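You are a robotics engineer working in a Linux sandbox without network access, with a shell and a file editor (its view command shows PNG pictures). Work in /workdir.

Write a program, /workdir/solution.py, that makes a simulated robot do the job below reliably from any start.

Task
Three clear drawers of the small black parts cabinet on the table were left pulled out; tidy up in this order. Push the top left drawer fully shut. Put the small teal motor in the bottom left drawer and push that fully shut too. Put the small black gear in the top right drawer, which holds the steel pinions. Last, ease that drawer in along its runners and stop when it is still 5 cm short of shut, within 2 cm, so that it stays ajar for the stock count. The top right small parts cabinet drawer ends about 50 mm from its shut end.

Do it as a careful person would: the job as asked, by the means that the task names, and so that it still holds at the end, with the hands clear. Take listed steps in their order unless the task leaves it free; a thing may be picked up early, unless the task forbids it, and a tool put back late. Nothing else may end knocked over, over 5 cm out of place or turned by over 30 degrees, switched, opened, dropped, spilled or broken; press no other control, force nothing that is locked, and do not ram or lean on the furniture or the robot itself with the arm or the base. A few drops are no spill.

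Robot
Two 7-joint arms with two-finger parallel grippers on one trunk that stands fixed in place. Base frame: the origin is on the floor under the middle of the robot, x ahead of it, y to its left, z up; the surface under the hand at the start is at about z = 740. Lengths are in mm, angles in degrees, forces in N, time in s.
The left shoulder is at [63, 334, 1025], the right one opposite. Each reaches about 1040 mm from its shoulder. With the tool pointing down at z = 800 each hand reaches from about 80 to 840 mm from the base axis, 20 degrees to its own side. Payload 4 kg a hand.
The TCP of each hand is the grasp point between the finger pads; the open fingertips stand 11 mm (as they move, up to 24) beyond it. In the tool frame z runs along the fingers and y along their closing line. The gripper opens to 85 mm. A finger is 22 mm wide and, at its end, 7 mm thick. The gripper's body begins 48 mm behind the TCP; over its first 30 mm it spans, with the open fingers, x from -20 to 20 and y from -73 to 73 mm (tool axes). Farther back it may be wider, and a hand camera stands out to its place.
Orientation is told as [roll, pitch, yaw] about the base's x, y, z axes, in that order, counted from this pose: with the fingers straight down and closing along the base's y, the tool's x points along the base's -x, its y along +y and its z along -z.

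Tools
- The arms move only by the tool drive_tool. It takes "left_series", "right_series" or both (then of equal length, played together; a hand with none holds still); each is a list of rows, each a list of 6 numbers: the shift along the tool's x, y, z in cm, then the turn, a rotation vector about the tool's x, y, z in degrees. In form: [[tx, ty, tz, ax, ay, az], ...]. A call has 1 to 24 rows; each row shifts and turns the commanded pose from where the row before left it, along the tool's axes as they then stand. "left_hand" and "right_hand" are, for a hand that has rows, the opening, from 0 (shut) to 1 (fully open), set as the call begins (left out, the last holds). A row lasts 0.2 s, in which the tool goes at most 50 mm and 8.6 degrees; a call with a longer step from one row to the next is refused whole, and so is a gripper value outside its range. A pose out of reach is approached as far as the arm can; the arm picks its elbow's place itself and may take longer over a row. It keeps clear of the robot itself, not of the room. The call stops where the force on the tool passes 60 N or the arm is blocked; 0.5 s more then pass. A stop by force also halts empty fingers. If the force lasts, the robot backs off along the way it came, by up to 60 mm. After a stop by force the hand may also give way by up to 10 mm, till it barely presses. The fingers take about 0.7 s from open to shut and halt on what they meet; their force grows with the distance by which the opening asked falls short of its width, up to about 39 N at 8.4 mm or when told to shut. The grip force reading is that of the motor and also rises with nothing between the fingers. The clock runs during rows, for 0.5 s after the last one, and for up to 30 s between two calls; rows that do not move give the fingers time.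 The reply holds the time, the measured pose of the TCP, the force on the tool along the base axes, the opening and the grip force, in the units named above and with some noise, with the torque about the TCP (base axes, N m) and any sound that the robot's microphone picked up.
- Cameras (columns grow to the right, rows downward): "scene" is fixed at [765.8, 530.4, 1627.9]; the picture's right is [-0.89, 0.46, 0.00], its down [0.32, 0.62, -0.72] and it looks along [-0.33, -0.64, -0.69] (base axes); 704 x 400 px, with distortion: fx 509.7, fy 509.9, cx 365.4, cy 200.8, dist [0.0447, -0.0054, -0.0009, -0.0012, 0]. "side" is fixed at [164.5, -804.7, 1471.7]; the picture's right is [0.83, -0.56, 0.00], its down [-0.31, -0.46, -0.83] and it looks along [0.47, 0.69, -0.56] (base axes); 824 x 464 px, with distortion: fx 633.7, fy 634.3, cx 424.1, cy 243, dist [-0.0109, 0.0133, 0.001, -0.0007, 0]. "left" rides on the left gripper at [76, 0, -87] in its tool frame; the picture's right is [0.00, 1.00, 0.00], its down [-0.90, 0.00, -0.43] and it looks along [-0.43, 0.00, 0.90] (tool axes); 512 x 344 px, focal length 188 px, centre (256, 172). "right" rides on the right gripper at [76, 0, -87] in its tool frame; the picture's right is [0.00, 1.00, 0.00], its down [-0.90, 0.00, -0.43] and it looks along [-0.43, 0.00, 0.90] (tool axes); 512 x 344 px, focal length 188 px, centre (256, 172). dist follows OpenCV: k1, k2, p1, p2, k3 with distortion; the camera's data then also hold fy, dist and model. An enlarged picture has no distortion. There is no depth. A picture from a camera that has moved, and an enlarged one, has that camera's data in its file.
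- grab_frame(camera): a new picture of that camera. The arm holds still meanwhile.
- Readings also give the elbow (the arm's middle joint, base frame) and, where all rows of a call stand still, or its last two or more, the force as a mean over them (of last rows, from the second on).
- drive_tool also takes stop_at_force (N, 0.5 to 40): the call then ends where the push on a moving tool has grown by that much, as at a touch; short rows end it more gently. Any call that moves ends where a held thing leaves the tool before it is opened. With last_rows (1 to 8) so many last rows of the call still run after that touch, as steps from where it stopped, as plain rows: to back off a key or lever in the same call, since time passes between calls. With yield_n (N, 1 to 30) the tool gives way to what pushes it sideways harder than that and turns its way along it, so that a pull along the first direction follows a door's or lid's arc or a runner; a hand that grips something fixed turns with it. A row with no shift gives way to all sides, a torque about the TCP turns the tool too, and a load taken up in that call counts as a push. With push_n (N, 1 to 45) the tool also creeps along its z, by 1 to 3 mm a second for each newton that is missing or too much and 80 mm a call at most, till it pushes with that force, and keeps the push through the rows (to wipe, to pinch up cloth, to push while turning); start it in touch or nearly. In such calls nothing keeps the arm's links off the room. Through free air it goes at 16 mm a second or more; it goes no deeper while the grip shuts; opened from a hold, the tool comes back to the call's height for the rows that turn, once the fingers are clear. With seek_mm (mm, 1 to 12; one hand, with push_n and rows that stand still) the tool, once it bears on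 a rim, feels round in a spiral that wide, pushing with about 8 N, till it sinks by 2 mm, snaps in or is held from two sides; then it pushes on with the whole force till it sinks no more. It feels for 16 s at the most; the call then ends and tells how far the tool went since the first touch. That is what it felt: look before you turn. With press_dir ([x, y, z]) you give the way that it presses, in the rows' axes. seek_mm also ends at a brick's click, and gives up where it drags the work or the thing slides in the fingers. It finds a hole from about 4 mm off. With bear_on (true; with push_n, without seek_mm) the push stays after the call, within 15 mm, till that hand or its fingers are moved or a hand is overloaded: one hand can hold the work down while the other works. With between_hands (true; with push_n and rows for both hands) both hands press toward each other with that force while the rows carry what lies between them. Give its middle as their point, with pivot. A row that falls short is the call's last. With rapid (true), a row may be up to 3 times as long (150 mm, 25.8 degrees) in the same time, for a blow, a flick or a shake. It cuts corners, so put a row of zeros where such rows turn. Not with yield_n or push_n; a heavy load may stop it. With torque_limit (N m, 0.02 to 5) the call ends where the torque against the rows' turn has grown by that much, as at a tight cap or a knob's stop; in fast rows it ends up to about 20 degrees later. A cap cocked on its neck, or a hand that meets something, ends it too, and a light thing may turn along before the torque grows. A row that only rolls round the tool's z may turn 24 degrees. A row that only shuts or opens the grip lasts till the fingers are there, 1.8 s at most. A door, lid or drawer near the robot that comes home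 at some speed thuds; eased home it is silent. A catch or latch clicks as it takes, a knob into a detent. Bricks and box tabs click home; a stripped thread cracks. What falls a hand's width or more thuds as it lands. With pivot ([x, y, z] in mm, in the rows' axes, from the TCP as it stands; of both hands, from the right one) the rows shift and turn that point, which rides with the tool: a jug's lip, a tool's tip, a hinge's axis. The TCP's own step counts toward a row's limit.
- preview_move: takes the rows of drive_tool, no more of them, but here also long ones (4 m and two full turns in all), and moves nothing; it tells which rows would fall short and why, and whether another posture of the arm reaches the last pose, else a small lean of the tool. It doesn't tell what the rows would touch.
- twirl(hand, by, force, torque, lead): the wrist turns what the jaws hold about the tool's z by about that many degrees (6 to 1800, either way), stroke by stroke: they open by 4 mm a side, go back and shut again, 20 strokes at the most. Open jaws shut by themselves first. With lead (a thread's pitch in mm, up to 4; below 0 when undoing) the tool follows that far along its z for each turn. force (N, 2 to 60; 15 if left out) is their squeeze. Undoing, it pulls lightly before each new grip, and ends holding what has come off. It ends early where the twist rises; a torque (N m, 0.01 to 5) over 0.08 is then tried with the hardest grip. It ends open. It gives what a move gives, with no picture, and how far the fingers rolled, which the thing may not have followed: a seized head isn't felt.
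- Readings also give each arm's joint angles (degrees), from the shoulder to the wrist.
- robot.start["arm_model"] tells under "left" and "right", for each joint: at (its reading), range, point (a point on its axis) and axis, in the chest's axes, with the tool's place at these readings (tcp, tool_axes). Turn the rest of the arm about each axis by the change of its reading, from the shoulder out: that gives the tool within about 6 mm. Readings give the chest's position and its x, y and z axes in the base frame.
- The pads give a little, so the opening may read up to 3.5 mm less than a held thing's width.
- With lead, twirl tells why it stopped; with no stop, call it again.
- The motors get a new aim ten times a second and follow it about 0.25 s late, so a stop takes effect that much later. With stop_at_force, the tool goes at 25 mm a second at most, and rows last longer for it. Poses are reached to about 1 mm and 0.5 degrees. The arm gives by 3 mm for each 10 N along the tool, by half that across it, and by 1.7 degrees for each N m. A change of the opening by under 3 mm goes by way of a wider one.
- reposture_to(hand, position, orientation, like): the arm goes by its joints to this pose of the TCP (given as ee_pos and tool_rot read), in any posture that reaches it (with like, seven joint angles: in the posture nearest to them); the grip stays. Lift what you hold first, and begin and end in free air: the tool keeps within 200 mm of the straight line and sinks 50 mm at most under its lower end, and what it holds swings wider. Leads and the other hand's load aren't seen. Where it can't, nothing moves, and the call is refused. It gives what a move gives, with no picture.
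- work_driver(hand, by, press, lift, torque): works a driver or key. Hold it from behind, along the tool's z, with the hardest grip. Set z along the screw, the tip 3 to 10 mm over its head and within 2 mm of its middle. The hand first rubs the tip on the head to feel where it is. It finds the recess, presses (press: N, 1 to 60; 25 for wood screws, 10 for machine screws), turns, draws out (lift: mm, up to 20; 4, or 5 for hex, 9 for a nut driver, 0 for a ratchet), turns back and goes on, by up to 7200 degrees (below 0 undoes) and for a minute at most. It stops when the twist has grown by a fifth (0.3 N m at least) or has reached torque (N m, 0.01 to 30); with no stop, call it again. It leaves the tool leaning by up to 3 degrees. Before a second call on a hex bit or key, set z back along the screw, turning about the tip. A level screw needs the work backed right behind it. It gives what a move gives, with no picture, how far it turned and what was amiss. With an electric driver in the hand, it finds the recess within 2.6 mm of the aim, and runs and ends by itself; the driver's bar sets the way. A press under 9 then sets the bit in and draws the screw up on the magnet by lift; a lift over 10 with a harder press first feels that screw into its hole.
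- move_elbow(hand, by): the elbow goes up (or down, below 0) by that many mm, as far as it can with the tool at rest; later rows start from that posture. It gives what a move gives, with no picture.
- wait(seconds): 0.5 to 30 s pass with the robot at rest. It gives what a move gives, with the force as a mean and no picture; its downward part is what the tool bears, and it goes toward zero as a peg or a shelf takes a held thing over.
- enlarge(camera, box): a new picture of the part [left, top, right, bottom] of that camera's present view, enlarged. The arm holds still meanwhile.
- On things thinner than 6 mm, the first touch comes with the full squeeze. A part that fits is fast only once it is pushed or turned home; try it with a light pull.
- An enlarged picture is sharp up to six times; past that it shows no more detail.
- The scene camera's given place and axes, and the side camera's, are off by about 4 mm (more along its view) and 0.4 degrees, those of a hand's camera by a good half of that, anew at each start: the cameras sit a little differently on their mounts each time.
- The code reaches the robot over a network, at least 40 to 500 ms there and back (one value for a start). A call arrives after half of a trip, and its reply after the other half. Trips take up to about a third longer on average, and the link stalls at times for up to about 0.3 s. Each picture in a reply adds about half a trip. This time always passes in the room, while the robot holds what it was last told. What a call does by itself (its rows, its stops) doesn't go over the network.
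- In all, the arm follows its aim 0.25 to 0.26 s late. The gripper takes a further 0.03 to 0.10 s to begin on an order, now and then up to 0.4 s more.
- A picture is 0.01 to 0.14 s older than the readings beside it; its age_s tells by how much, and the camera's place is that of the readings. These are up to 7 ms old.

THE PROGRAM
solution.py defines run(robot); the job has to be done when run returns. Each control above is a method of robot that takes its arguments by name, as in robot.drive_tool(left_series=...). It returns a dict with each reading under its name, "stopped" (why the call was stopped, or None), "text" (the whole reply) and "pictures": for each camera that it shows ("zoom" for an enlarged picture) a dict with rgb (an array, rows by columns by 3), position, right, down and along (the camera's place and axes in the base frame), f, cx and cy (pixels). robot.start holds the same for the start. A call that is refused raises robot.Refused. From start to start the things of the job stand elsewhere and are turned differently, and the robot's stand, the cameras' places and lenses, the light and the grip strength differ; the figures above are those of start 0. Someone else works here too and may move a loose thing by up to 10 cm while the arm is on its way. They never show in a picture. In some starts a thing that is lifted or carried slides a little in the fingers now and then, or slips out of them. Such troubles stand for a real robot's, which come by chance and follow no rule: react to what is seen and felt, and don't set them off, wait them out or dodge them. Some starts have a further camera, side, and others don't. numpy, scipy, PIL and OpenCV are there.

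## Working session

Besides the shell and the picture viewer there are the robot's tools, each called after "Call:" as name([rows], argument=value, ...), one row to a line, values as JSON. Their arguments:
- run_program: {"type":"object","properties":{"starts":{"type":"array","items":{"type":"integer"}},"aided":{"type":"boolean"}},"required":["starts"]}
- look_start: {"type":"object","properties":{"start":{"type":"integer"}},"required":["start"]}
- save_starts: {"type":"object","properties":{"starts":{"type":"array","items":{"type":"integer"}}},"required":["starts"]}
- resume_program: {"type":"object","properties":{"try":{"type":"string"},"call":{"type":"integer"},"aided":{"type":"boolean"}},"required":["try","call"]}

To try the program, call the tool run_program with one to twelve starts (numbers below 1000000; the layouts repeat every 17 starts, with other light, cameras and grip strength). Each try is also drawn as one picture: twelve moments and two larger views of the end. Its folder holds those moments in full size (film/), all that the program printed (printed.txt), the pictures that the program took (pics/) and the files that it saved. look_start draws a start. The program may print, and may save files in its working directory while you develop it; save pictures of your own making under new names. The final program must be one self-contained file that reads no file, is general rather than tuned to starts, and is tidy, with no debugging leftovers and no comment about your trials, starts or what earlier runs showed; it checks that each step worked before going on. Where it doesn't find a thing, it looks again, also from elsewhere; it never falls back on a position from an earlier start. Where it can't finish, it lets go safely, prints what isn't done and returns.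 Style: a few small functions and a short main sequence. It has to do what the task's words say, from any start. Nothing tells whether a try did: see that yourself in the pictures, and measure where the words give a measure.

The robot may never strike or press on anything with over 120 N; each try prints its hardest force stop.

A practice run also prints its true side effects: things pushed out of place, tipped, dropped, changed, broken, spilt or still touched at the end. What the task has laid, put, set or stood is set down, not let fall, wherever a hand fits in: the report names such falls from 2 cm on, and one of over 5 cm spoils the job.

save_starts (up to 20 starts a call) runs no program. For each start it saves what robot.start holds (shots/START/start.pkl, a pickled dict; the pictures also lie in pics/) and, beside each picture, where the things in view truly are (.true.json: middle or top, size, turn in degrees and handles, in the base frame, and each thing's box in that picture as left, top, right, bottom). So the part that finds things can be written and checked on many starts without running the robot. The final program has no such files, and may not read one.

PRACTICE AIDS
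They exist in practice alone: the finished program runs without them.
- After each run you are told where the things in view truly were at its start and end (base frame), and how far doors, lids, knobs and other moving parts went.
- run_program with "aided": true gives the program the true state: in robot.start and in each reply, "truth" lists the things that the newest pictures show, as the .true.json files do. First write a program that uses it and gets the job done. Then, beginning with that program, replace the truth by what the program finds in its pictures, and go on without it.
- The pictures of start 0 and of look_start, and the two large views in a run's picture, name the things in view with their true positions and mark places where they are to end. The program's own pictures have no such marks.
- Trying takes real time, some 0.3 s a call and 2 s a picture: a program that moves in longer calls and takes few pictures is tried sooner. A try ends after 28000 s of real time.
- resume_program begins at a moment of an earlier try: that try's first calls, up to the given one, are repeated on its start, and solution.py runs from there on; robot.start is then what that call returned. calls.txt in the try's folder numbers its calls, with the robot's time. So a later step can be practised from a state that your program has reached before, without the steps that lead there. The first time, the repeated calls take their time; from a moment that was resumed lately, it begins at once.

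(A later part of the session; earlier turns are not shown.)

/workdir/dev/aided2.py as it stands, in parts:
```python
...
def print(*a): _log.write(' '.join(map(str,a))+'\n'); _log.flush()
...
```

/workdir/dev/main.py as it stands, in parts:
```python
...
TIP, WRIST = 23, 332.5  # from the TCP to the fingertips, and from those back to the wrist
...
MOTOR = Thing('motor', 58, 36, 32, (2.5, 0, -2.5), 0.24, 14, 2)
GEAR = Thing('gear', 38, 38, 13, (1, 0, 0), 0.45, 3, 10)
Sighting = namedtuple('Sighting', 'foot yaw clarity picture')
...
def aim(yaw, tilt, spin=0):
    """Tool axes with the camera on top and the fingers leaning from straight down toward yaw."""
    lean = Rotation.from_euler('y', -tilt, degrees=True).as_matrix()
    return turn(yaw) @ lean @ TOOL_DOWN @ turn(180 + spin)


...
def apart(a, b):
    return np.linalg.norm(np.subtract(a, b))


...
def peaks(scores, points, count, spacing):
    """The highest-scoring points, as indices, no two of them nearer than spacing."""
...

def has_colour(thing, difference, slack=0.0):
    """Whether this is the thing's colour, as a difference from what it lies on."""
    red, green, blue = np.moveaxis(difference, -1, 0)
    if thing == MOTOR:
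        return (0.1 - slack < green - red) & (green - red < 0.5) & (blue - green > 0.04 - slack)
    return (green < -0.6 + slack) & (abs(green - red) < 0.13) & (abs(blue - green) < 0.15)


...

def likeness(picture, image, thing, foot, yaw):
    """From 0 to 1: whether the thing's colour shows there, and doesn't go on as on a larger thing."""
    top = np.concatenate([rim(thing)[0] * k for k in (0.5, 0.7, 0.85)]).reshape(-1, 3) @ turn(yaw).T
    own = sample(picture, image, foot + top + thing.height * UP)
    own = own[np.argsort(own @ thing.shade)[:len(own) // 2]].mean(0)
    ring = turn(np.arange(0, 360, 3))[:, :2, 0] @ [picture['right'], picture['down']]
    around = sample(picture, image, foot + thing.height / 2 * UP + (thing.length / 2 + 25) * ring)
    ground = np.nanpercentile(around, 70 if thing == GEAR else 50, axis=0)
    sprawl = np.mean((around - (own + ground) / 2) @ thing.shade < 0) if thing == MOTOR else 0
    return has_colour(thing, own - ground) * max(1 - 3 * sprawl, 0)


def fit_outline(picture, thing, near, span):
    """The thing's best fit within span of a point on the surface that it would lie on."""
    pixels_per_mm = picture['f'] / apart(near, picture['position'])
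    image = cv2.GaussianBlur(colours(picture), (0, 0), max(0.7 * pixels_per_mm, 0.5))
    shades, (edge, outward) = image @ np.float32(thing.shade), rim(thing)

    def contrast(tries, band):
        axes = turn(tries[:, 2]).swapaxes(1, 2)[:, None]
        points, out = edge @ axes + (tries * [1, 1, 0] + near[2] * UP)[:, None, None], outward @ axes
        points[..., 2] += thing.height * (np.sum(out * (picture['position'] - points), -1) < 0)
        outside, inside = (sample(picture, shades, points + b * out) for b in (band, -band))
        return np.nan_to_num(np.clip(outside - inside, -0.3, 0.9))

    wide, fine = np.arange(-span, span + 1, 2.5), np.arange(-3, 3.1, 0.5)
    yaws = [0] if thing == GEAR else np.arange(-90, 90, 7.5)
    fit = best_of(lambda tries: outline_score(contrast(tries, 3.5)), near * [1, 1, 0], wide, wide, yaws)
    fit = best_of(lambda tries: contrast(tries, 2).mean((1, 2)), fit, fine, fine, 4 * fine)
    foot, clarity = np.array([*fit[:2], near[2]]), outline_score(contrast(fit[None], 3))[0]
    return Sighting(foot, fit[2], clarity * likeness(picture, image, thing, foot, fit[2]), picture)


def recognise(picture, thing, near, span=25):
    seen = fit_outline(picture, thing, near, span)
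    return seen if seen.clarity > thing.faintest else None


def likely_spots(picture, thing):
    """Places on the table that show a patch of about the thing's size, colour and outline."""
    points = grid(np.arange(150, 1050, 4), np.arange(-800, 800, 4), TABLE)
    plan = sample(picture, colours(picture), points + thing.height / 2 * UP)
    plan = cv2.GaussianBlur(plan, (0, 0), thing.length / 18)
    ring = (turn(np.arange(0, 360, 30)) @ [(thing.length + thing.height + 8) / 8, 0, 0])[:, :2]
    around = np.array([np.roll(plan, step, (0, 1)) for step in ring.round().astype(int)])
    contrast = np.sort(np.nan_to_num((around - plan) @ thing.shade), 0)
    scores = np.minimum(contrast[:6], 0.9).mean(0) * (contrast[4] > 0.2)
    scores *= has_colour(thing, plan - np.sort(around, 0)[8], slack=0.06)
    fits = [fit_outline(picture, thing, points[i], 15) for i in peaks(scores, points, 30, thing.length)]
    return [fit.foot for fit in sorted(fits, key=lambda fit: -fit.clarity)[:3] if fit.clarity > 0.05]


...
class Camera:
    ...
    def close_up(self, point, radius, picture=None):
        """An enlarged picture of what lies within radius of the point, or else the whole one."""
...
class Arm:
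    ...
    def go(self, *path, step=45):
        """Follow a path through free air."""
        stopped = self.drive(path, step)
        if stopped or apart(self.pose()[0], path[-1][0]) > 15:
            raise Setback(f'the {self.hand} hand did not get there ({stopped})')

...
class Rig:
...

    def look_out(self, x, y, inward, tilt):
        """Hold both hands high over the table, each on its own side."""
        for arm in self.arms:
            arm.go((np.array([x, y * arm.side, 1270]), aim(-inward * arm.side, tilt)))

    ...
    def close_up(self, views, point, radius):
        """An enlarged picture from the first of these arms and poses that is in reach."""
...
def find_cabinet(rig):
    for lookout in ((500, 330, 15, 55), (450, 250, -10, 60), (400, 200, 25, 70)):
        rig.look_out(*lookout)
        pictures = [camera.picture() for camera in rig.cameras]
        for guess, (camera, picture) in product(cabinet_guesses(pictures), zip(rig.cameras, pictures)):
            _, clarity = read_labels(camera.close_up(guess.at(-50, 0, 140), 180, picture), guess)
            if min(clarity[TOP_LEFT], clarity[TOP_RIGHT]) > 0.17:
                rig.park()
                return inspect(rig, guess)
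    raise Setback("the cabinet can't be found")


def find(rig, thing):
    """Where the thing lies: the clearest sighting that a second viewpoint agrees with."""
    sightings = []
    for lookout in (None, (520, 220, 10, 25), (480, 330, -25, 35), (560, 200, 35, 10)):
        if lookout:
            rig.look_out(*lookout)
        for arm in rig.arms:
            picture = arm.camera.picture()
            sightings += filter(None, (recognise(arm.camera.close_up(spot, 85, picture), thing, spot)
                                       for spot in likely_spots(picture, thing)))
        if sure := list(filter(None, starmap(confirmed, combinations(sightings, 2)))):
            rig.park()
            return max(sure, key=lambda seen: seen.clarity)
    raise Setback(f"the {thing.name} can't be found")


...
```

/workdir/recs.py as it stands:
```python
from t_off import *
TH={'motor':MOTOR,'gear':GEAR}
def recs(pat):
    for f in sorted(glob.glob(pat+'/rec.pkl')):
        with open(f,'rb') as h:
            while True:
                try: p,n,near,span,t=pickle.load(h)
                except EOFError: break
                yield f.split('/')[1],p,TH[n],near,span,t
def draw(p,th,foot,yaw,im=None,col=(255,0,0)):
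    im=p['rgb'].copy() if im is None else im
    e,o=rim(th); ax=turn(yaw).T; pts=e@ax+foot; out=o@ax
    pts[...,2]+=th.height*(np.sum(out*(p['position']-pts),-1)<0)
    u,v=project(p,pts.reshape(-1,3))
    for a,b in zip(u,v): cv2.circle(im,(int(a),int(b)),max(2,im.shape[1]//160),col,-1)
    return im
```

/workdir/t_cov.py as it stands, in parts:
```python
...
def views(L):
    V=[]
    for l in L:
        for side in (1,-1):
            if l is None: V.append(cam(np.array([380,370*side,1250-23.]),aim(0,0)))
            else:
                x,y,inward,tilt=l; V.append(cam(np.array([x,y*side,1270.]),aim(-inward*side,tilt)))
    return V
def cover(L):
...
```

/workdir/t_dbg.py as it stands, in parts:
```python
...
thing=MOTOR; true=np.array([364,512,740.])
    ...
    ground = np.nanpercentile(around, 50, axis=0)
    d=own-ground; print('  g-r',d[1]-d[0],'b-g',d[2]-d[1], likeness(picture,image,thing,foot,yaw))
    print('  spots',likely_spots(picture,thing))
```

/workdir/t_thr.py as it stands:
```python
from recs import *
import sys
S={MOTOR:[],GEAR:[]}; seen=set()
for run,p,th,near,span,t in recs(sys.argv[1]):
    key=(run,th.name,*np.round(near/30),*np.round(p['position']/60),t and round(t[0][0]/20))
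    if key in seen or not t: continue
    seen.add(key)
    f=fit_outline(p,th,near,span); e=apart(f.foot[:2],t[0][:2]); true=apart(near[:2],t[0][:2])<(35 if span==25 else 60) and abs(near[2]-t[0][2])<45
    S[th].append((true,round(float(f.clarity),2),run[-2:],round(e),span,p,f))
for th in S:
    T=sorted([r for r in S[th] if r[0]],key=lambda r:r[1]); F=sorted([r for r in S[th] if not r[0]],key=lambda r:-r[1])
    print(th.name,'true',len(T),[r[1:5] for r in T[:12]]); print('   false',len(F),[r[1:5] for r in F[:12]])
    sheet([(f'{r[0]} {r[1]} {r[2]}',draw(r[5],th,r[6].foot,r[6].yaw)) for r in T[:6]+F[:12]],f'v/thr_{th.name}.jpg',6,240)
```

```bash
cd /workdir; sed -i 's/x,y,inward,tilt=l; V.append(cam(np.array(\[x,y\*side,1270.\])/x,y,z,inward,tilt=l; V.append(cam(np.array([x,y*side,z*1.])/' t_cov.py; cat > t_cov2.py <<'E'
from t_cov import *
for L in [(None,(560,370,1170,0,0),(520,220,1270,10,25),(480,520,1170,-10,0),(560,200,1270,35,10)),
          (None,(560,330,1170,0,0),(520,220,1270,10,25),(480,500,1200,-30,10)),
          (None,(560,330,1170,0,0))]:
    for l in L[1:]:
        x,y,z,i,t=l; print(l, round(apart(np.array([x,y,z])-WRIST*aim(-i,t)[:,2],[63,334,1025])),end=' ')
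    print(); cover(L)
E
python3 t_cov2.py
```

```text
(560, 370, 1170, 0, 0) 690 (520, 220, 1270, 10, 25) 639 (480, 520, 1170, -10, 0) 661 (560, 200, 1270, 35, 10) 735 
       70  65  60  55  50  45  40  35  30  25  20  15  10   5   0  -5 -10 -15 -20 -25 -30 -35 -40 -45 -50 -55 -60 -65 -70
 750    3   3   3   3   4   4   4   4   4   4   4   5   6   7   6   7   6   5   4   4   4   4   4   4   4   3   3   3   3
 700    3   3   3   3   4   4   4   5   5   5   6   7   7   7   8   7   7   7   6   5   5   5   4   4   4   3   3   3   3
 650    3   4   4   4   5   5   5   5   5   6   7   7   7   8   8   8   7   7   7   6   5   5   5   5   5   4   4   4   3
 600    4   3   4   4   5   5   5   5   6   7   7   7   8   8   8   8   8   7   7   7   6   5   5   5   5   4   4   3   3
 550    4   4   4   4   6   6   7   7   7   9   9  10  10  10  10  10  10  10   9   8   7   7   7   6   6   4   4   4   4
 500    4   4   3   3   5   7   7   7   8   9  10  10  10  10  10  10  10  10  10   9   8   7   7   7   5   3   3   4   4
 450    4   3   3   4   6   6   7   7   9   9  10  10  10  10  10  10  10  10  10   9   9   7   7   6   6   5   3   3   4
 400    3   3   3   5   6   6   7   8   9  10  10  10   9   9   8   9   9  10  10  10   9   8   7   6   6   4   3   3   3
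 350    3   3   4   4   6   6   8   9   9  10  10   9   9   8   8   8   9   9  10  10   9   9   8   6   6   4   4   3   3
 300    3   3   4   4   6   7   8   9   9  10  10   8   8   7   8   7   8   8  10  10   9   9   8   7   6   4   4   3   3
 250    3   3   3   4   6   7   8   9   9  10   8   7   7   7   6   7   7   7   8  10   9   9   8   7   6   4   3   3   3
(560, 330, 1170, 0, 0) 689 (520, 220, 1270, 10, 25) 639 (480, 500, 1200, -30, 10) 637 
       70  65  60  55  50  45  40  35  30  25  20  15  10   5   0  -5 -10 -15 -20 -25 -30 -35 -40 -45 -50 -55 -60 -65 -70
 750    2   2   3   3   4   4   4   4   4   5   6   6   6   6   6   6   6   6   6   4   4   4   4   4   4   3   3   2   2
 700    3   3   3   3   4   4   4   4   4   5   6   6   6   6   6   6   6   6   6   5   4   4   4   4   4   3   3   3   3
 650    3   3   3   3   4   4   4   4   4   6   6   6   6   6   6   6   6   6   6   6   4   4   4   4   4   3   3   3   3
 600    3   3   3   3   4   4   4   4   4   6   6   6   6   6   6   6   6   6   6   6   4   4   4   4   4   3   3   3   3
 550    4   4   4   4   5   5   5   5   6   8   8   8   8   8   8   8   8   8   8   7   6   5   5   5   5   4   4   4   4
 500    4   4   3   3   4   5   5   6   6   8   8   8   7   8   8   8   7   8   8   8   6   6   5   5   4   3   3   4   4
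 450    4   3   3   3   4   4   5   6   7   7   7   7   7   6   6   6   7   7   7   7   7   6   5   4   4   3   3   3   4
 400    3   3   3   3   4   4   6   6   7   7   6   6   5   5   4   5   5   6   6   7   7   6   6   4   4   3   3   3   3
 350    3   3   3   3   4   4   6   7   7   7   7   5   5   4   4   4   5   5   6   7   7   7   6   4   4   3   3   3   3
 300    3   2   2   3   4   5   6   7   7   7   7   5   5   3   2   3   5   5   7   7   7   7   6   5   4   3   2   2   3
 250    2   2   2   2   4   5   7   7   7   7   6   6   4   2   2   2   4   6   6   7   7   7   7   5   4   2   2   2   2
(560, 330, 1170, 0, 0) 689 
       70  65  60  55  50  45  40  35  30  25  20  15  10   5   0  -5 -10 -15 -20 -25 -30 -35 -40 -45 -50 -55 -60 -65 -70
 750   1!  1!  1!  1!  1!  1!  1!  1!  1!  1!   2   2   2   2   2   2   2   2   2  1!  1!  1!  1!  1!  1!  1!  1!  1!  1!
 700   1!  1!  1!  1!  1!  1!  1!  1!  1!  1!   2   2   2   2   2   2   2   2   2  1!  1!  1!  1!  1!  1!  1!  1!  1!  1!
 650   1!  1!  1!  1!  1!  1!  1!  1!  1!   2   2   2   2   2   2   2   2   2   2   2  1!  1!  1!  1!  1!  1!  1!  1!  1!
 600   1!  1!  1!  1!  1!  1!  1!  1!  1!   2   2   2   2   2   2   2   2   2   2   2  1!  1!  1!  1!  1!  1!  1!  1!  1!
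 550    2   2   2   2   2   2   2   2   3   4   4   4   4   4   4   4   4   4   4   3   3   2   2   2   2   2   2   2   2
 500    2   2   2   2   2   2   2   3   3   4   4   4   4   4   4   4   4   4   4   4   3   3   2   2   2   2   2   2   2
 450    2   2   2   2   2   2   2   3   4   4   4   4   4   4   4   4   4   4   4   4   4   3   2   2   2   2   2   2   2
 400    2   2   2   2   2   2   3   3   4   4   4   4   4   4   4   4   4   4   4   4   4   3   3   2   2   2   2   2   2
 350    2   2   2   2   2   2   3   4   4   4   4   4   4   4   4   4   4   4   4   4   4   4   3   2   2   2   2   2   2
 300    2  1!  1!   2   2   2   3   4   4   4   4   4   4   3   2   3   4   4   4   4   4   4   3   2   2   2  1!  1!   2
 250   1!  1!  1!  1!   2   2   4   4   4   4   4   4   3   2   2   2   3   4   4   4   4   4   4   2   2  1!  1!  1!  1!
```

```bash
cd /workdir; python3 - <<'E'
import re
s=open('dev/main.py').read()
s=s.replace('''def likeness(picture, image, thing, foot, yaw):''','''def likeness(picture, image, thing, foot, yaw, slack):''')
s=s.replace('''has_colour(thing, own - ground) * max''','''has_colour(thing, own - ground, slack) * max''')
s=s.replace('''def has_colour(thing, difference, slack=0.0):''','''def has_colour(thing, difference, slack):''')
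s=s.replace('''def fit_outline(picture, thing, near, span):''','''def fit_outline(picture, thing, near, span, slack=0.0):''')
s=s.replace('''    return Sighting(foot, fit[2], clarity * likeness(picture, image, thing, foot, fit[2]), picture)''',
'''    clarity *= likeness(picture, image, thing, foot, fit[2], slack)
    return Sighting(foot, fit[2], clarity, picture)''')
s=s.replace('''    scores *= has_colour(thing, plan - np.sort(around, 0)[8], slack=0.06)
    fits = [fit_outline(picture, thing, points[i], 15) for i in peaks(scores, points, 30, thing.length)]
''','''    slack = 0.06  # so few pixels blur the colours
    scores *= has_colour(thing, plan - np.sort(around, 0)[8], slack)
    fits = [fit_outline(picture, thing, points[i], 15, slack)
            for i in peaks(scores, points, 30, thing.length)]
''')
s=s.replace('''    def look_out(self, x, y, inward, tilt):
        """Hold both hands high over the table, each on its own side."""
        for arm in self.arms:
            arm.go((np.array([x, y * arm.side, 1270]), aim(-inward * arm.side, tilt)))''','''    def look_out(self, x, y, z, inward, tilt):
        """Hold both hands high over the table, each on its own side."""
        for arm in self.arms:
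            arm.go((np.array([x, y * arm.side, z]), aim(-inward * arm.side, tilt)))''')
s=s.replace('''((500, 330, 15, 55), (450, 250, -10, 60), (400, 200, 25, 70))''','''((500, 330, 1270, 15, 55), (450, 250, 1270, -10, 60), (400, 200, 1270, 25, 70))''')
s=s.replace('''    for lookout in (None, (520, 220, 10, 25), (480, 330, -25, 35), (560, 200, 35, 10)):
        if lookout:
            rig.look_out(*lookout)
        for arm in rig.arms:
            picture = arm.camera.picture()
            sightings += filter(None, (recognise(arm.camera.close_up(spot, 85, picture), thing, spot)
                                       for spot in likely_spots(picture, thing)))
''','''    for lookout in (None, (560, 370, 1170, 0, 0), (520, 220, 1270, 10, 25),
                    (480, 480, 1170, -10, 0), (540, 200, 1270, 35, 10)):
        if lookout:
            rig.look_out(*lookout)
        for arm in rig.arms:
            picture = arm.camera.picture()
            spots = likely_spots(picture, thing)
            spots += [seen.foot for seen in sightings if all(apart(seen.foot, s) > 25 for s in spots)]
            sightings += filter(None, (recognise(arm.camera.close_up(spot, 85, picture), thing, spot)
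                                       for spot in spots))
''')
open('dev/main.py','w').write(s)
E
sed -i 's/likeness(picture,image,thing,foot,yaw))/likeness(picture,image,thing,foot,yaw,0.06))/' t_dbg.py; python3 t_dbg.py | grep spots
cat > t_col.py <<'E'
from recs import *
import main
rows=[]; seen=set()
orig=main.has_colour
last={}
def spy(th,d,slack): last['d']=d; return orig(th,d,slack)
main.has_colour=spy
for pat in sys.argv[1:]:
  for run,p,th,near,span,t in recs(pat):
    key=(run,th.name,*np.round(near/30),*np.round(p['position']/60),t and round(t[0][0]/20))
    if key in seen or not t: continue
    seen.add(key)
    f=fit_outline(p,th,near,span,1.0); d=last['d']; true=apart(near[:2],t[0][:2])<(35 if span==25 else 60) and abs(near[2]-t[0][2])<45
    f0=fit_outline(p,th,near,span)
    rows.append((th.name,true,run[-2:],span,round(float(f0.clarity),2),round(float(d[1]),2),round(float(d[1]-d[0]),3),round(float(d[2]-d[1]),3)))
for n in ('motor','gear'):
    T=[r for r in rows if r[0]==n and r[1]]; A=np.array([r[4:] for r in T])
    print(n,len(T),'clarity,g,g-r,b-g percentiles\n',np.nanpercentile(A,[0,2,10,50,90,98,100],axis=0).round(3))
    for k in (4,6,7): print(' low',k,[r[2:] for r in sorted(T,key=lambda r:r[k])[:4]])
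    F=[r for r in rows if r[0]==n and not r[1]]; print(' false',[r[2:] for r in sorted(F,key=lambda r:-r[4])[:6]])
E
python3 t_col.py 'runs/009_*' 'runs/011_*' 'runs/012_*'
```

```text
  spots [array([363.5, 514. , 740. ])]
  spots [array([359.5, 511.5, 740. ]), array([593.5, 283.5, 740. ])]
  spots [array([360., 516., 740.])]
  spots [array([359.5, 518. , 740. ]), array([590. , 307.5, 740. ])]
  spots []
motor 92 clarity,g,g-r,b-g percentiles
 [[ 0.28  -1.06   0.151  0.104]
 [ 0.326 -1.034  0.166  0.108]
 [ 0.38  -0.909  0.191  0.116]
 [ 0.52  -0.745  0.234  0.133]
 [ 0.659 -0.64   0.293  0.147]
 [ 0.745 -0.583  0.314  0.159]
 [ 0.77  -0.51   0.324  0.181]]
 low 4 [('73', 25, 0.28, -0.64, 0.191, 0.114), ('72', 25, 0.31, -0.74, 0.18, 0.109), ('61', 25, 0.33, -0.71, 0.252, 0.145), ('58', 45, 0.35, -0.86, 0.313, 0.158)]
 low 6 [('70', 25, 0.5, -0.51, 0.151, 0.104), ('67', 25, 0.53, -0.62, 0.164, 0.112), ('66', 25, 0.4, -0.64, 0.167, 0.116), ('57', 25, 0.58, -0.55, 0.172, 0.116)]
 low 7 [('70', 25, 0.5, -0.51, 0.151, 0.104), ('64', 25, 0.38, -0.64, 0.18, 0.108), ('73', 25, 0.47, -0.66, 0.175, 0.108), ('72', 25, 0.31, -0.74, 0.18, 0.109)]
 false [('77', 25, 0.22, -0.49, 0.342, 0.185), ('77', 25, 0.22, -0.51, 0.294, 0.158), ('77', 25, 0.19, -0.3, 0.217, 0.071), ('77', 25, 0.19, -0.29, 0.22, 0.067), ('77', 25, 0.13, -0.61, 0.159, 0.096), ('77', 25, 0.1, -0.45, 0.175, 0.089)]
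gear 89 clarity,g,g-r,b-g percentiles
 [[ 0.65  -2.55  -0.081 -0.055]
 [ 0.668 -2.48  -0.052 -0.031]
 [ 0.708 -2.294 -0.029 -0.024]
 [ 0.85  -1.85  -0.004  0.   ]
 [ 0.9   -1.55   0.026  0.039]
 [ 0.9   -1.498  0.033  0.053]
 [ 0.9   -1.46   0.043  0.073]]
 low 4 [('77', 25, 0.65, -1.72, 0.005, -0.0), ('69', 25, 0.66, -2.11, 0.01, -0.011), ('65', 25, 0.67, -1.51, -0.002, -0.002), ('71', 25, 0.68, -1.54, -0.008, -0.013)]
 low 6 [('62', 25, 0.75, -1.85, -0.081, -0.055), ('62', 25, 0.83, -2.31, -0.076, -0.03), ('57', 25, 0.9, -2.36, -0.044, 0.035), ('68', 25, 0.74, -1.9, -0.042, -0.027)]
 low 7 [('62', 25, 0.75, -1.85, -0.081, -0.055), ('58', 45, 0.86, -1.55, -0.014, -0.033), ('62', 25, 0.83, -2.31, -0.076, -0.03), ('58', 25, 0.7, -2.0, -0.001, -0.029)]
 false [('65', 25, 0.47, -1.51, -0.037, 0.017), ('63', 25, 0.46, -0.94, 0.016, 0.006), ('65', 25, 0.45, -1.45, -0.03, -0.013), ('63', 25, 0.44, -1.52, -0.022, 0.0), ('65', 25, 0.43, -1.79, -0.031, 0.001), ('65', 25, 0.4, -1.78, -0.027, 0.004)]
```

```bash
cd /workdir; python3 t_thr.py 'runs/01[12]_*'; grep -h "recognise.*gear" runs/011_start65/log.txt runs/011_start63/log.txt | cut -c1-170
```

```text
motor true 92 [(0.28, '73', 5, 25), (0.31, '72', 0, 25), (0.33, '61', 3, 25), (0.35, '58', 2, 45), (0.35, '63', 2, 25), (0.35, '65', 5, 25), (0.36, '58', 2, 25), (0.37, '57', 4, 45), (0.37, '69', 2, 45), (0.38, '58', 2, 25), (0.38, '64', 2, 25), (0.38, '67', 4, 25)]
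   false 26 [(0.22, '77', 900, 25), (0.22, '77', 857, 25), (0.19, '77', 833, 25), (0.19, '77', 789, 25), (0.13, '77', 38, 25), (0.1, '77', 804, 25), (0.0, '57', 459, 45), (0.0, '58', 392, 45), (0.0, '58', 77, 25), (0.0, '58', 365, 45), (0.0, '61', 409, 45), (0.0, '62', 388, 45)]
gear true 89 [(0.65, '77', 1, 25), (0.66, '69', 0, 25), (0.67, '65', 0, 25), (0.68, '71', 1, 25), (0.7, '57', 1, 25), (0.7, '58', 0, 25), (0.7, '66', 1, 25), (0.7, '70', 1, 25), (0.7, '77', 0, 25), (0.71, '64', 1, 25), (0.72, '72', 0, 25), (0.72, '72', 0, 25)]
   false 107 [(0.47, '65', 569, 25), (0.46, '63', 888, 25), (0.45, '65', 578, 25), (0.44, '63', 676, 25), (0.43, '65', 323, 25), (0.4, '65', 324, 25), (0.39, '65', 984, 25), (0.39, '77', 496, 25), (0.38, '63', 758, 25), (0.38, '77', 254, 25), (0.37, '71', 169, 25), (0.36, '71', 266, 25)]
recognise[#116 0.0s] ('gear', 'near', [824.0, 214.0, 906.0], 'no', [839.7, 243.5, 906.5], 2.0, 0.29, ([378.0, 380.0, 746.0], 150.0, 0))
recognise[#118 0.0s] ('gear', 'near', [378.0, 381.0, 740.0], 'YES', [378.0, 379.5, 740.0], 2.0, 0.67, ([378.0, 380.0, 746.0], 150.0, 0))
recognise[#119 0.0s] ('gear', 'near', [482.0, -186.0, 740.0], 'YES', [481.5, -188.5, 740.0], 8.0, 0.45, ([378.0, 380.0, 746.0], 150.0, 0))
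recognise[#120 0.0s] ('gear', 'near', [333.0, -186.0, 740.0], 'YES', [331.0, -187.5, 740.0], 10.0, 0.47, ([378.0, 380.0, 746.0], 150.0, 0))
recognise[#122 0.0s] ('gear', 'near', [418.0, 57.0, 740.0], 'no', [416.5, 59.5, 740.0], -10.0, 0.43, ([378.0, 380.0, 746.0], 150.0, 0))
recognise[#123 0.0s] ('gear', 'near', [419.0, 30.0, 740.0], 'no', [416.5, 58.0, 740.0], -8.0, 0.4, ([378.0, 380.0, 746.0], 150.0, 0))
recognise[#124 0.0s] ('gear', 'near', [572.0, 176.0, 740.0], 'no', [570.5, 178.5, 740.0], -10.0, 0.25, ([378.0, 380.0, 746.0], 150.0, 0))
recognise[#128 0.0s] ('gear', 'near', [381.0, 381.0, 740.0], 'YES', [380.5, 378.5, 740.0], 6.0, 0.82, ([378.0, 380.0, 746.0], 150.0, 0))
recognise[#129 0.0s] ('gear', 'near', [322.0, 620.0, 740.0], 'no', [321.0, 619.0, 740.0], 6.0, 0.31, ([378.0, 380.0, 746.0], 150.0, 0))
recognise[#130 0.0s] ('gear', 'near', [190.0, -92.0, 740.0], 'no', [190.5, -94.0, 740.0], 8.0, 0.28, ([378.0, 380.0, 746.0], 150.0, 0))
recognise[#132 0.0s] ('gear', 'near', [378.0, 379.0, 740.0], 'YES', [377.0, 377.0, 740.0], 8.0, 0.78, ([378.0, 380.0, 746.0], 150.0, 0))
recognise[#133 0.0s] ('gear', 'near', [572.0, 315.0, 740.0], 'no', [567.5, 315.5, 740.0], 10.0, 0.2, ([378.0, 380.0, 746.0], 150.0, 0))
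recognise[#134 0.0s] ('gear', 'near', [326.0, -602.0, 740.0], 'no', [326.5, -603.0, 740.0], -12.0, 0.39, ([378.0, 380.0, 746.0], 150.0, 0))
recognise[#144 0.0s] ('gear', 'near', [380.0, 378.0, 740.0], 'YES', [379.0, 380.5, 740.0], -2.0, 0.81, ([378.0, 380.0, 746.0], 150.0, 0))
recognise[#148 0.0s] ('gear', 'near', [379.0, 380.0, 740.0], 'YES', [379.5, 381.0, 740.0], -6.0, 0.84, ([378.0, 380.0, 746.0], 150.0, 0))
recognise[#167 0.0s] ('gear', 'near', [824.0, 214.0, 906.0], 'YES', [854.2, 201.5, 906.5], -4.0, 0.88, ([856.0, 202.0, 913.0], 85.0, 0))
recognise[#107 0.0s] ('gear', 'near', [873.0, -38.0, 906.0], 'no', [891.6, -3.5, 906.5], -10.0, 0.21, ([557.0, 259.0, 746.0], 88.0, 0))
recognise[#109 0.0s] ('gear', 'near', [556.0, 260.0, 740.0], 'YES', [556.0, 259.0, 740.0], 8.0, 0.9, ([557.0, 259.0, 746.0], 88.0, 0))
recognise[#110 0.0s] ('gear', 'near', [362.0, -298.0, 740.0], 'no', [359.5, -300.0, 740.0], -10.0, 0.28, ([557.0, 259.0, 746.0], 88.0, 0))
recognise[#111 0.0s] ('gear', 'near', [180.0, 439.0, 740.0], 'no', [173.5, 443.0, 740.0], -12.0, 0.19, ([557.0, 259.0, 746.0], 88.0, 0))
recognise[#113 0.0s] ('gear', 'near', [353.0, -700.0, 740.0], 'no', [352.0, -698.0, 740.0], 2.0, 0.29, ([557.0, 259.0, 746.0], 88.0, 0))
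recognise[#114 0.0s] ('gear', 'near', [156.0, -694.0, 740.0], 'no', [156.5, -697.5, 740.0], 0.0, 0.29, ([557.0, 259.0, 746.0], 88.0, 0))
recognise[#115 0.0s] ('gear', 'near', [531.0, -695.0, 740.0], 'no', [532.0, -699.5, 740.0], 8.0, 0.28, ([557.0, 259.0, 746.0], 88.0, 0))
recognise[#119 0.0s] ('gear', 'near', [560.0, 259.0, 740.0], 'YES', [558.0, 259.0, 740.0], 2.0, 0.79, ([557.0, 259.0, 746.0], 88.0, 0))
recognise[#120 0.0s] ('gear', 'near', [548.0, -416.0, 740.0], 'no', [549.5, -417.0, 740.0], -2.0, 0.44, ([557.0, 259.0, 746.0], 88.0, 0))
recognise[#121 0.0s] ('gear', 'near', [212.0, -413.0, 740.0], 'no', [211.0, -415.0, 740.0], -6.0, 0.38, ([557.0, 259.0, 746.0], 88.0, 0))
recognise[#123 0.0s] ('gear', 'near', [558.0, 260.0, 740.0], 'YES', [557.0, 258.0, 740.0], -12.0, 0.9, ([557.0, 259.0, 746.0], 88.0, 0))
recognise[#124 0.0s] ('gear', 'near', [326.0, -596.0, 740.0], 'YES', [326.0, -598.0, 740.0], -2.0, 0.46, ([557.0, 259.0, 746.0], 88.0, 0))
recognise[#125 0.0s] ('gear', 'near', [205.0, 98.0, 740.0], 'no', [206.0, 97.5, 740.0], -12.0, 0.27, ([557.0, 259.0, 746.0], 88.0, 0))
recognise[#135 0.0s] ('gear', 'near', [556.0, 259.0, 740.0], 'YES', [558.0, 257.5, 740.0], -2.0, 0.81, ([557.0, 259.0, 746.0], 88.0, 0))
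recognise[#139 0.0s] ('gear', 'near', [558.0, 258.0, 740.0], 'YES', [557.5, 257.5, 740.0], -8.0, 0.74, ([557.0, 259.0, 746.0], 88.0, 0))
recognise[#158 0.0s] ('gear', 'near', [873.0, -38.0, 906.0], 'YES', [903.6, -52.5, 906.5], -4.0, 0.9, ([904.0, -52.0, 913.0], 41.0, 0))
```

View /workdir/v/thr_gear.jpg

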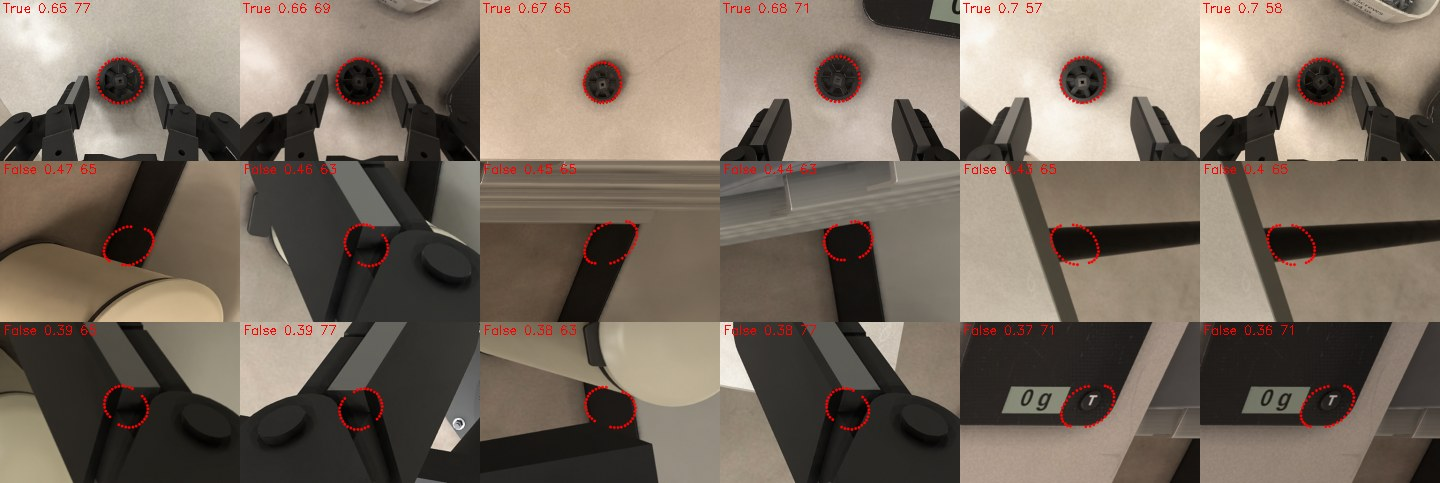

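```bash
cd /workdir; sed -i "s/(1, 0, 0), 0.45, 3, 10)/(1, 0, 0), 0.5, 3, 10)/" dev/main.py; grep -n "^GEAR" dev/main.py; cat dev/main.py dev/harness.py > solution.py; python3 -c "import ast;ast.parse(open('solution.py').read())"
```

```text
38:GEAR = Thing('gear', 38, 38, 13, (1, 0, 0), 0.5, 3, 10)
```

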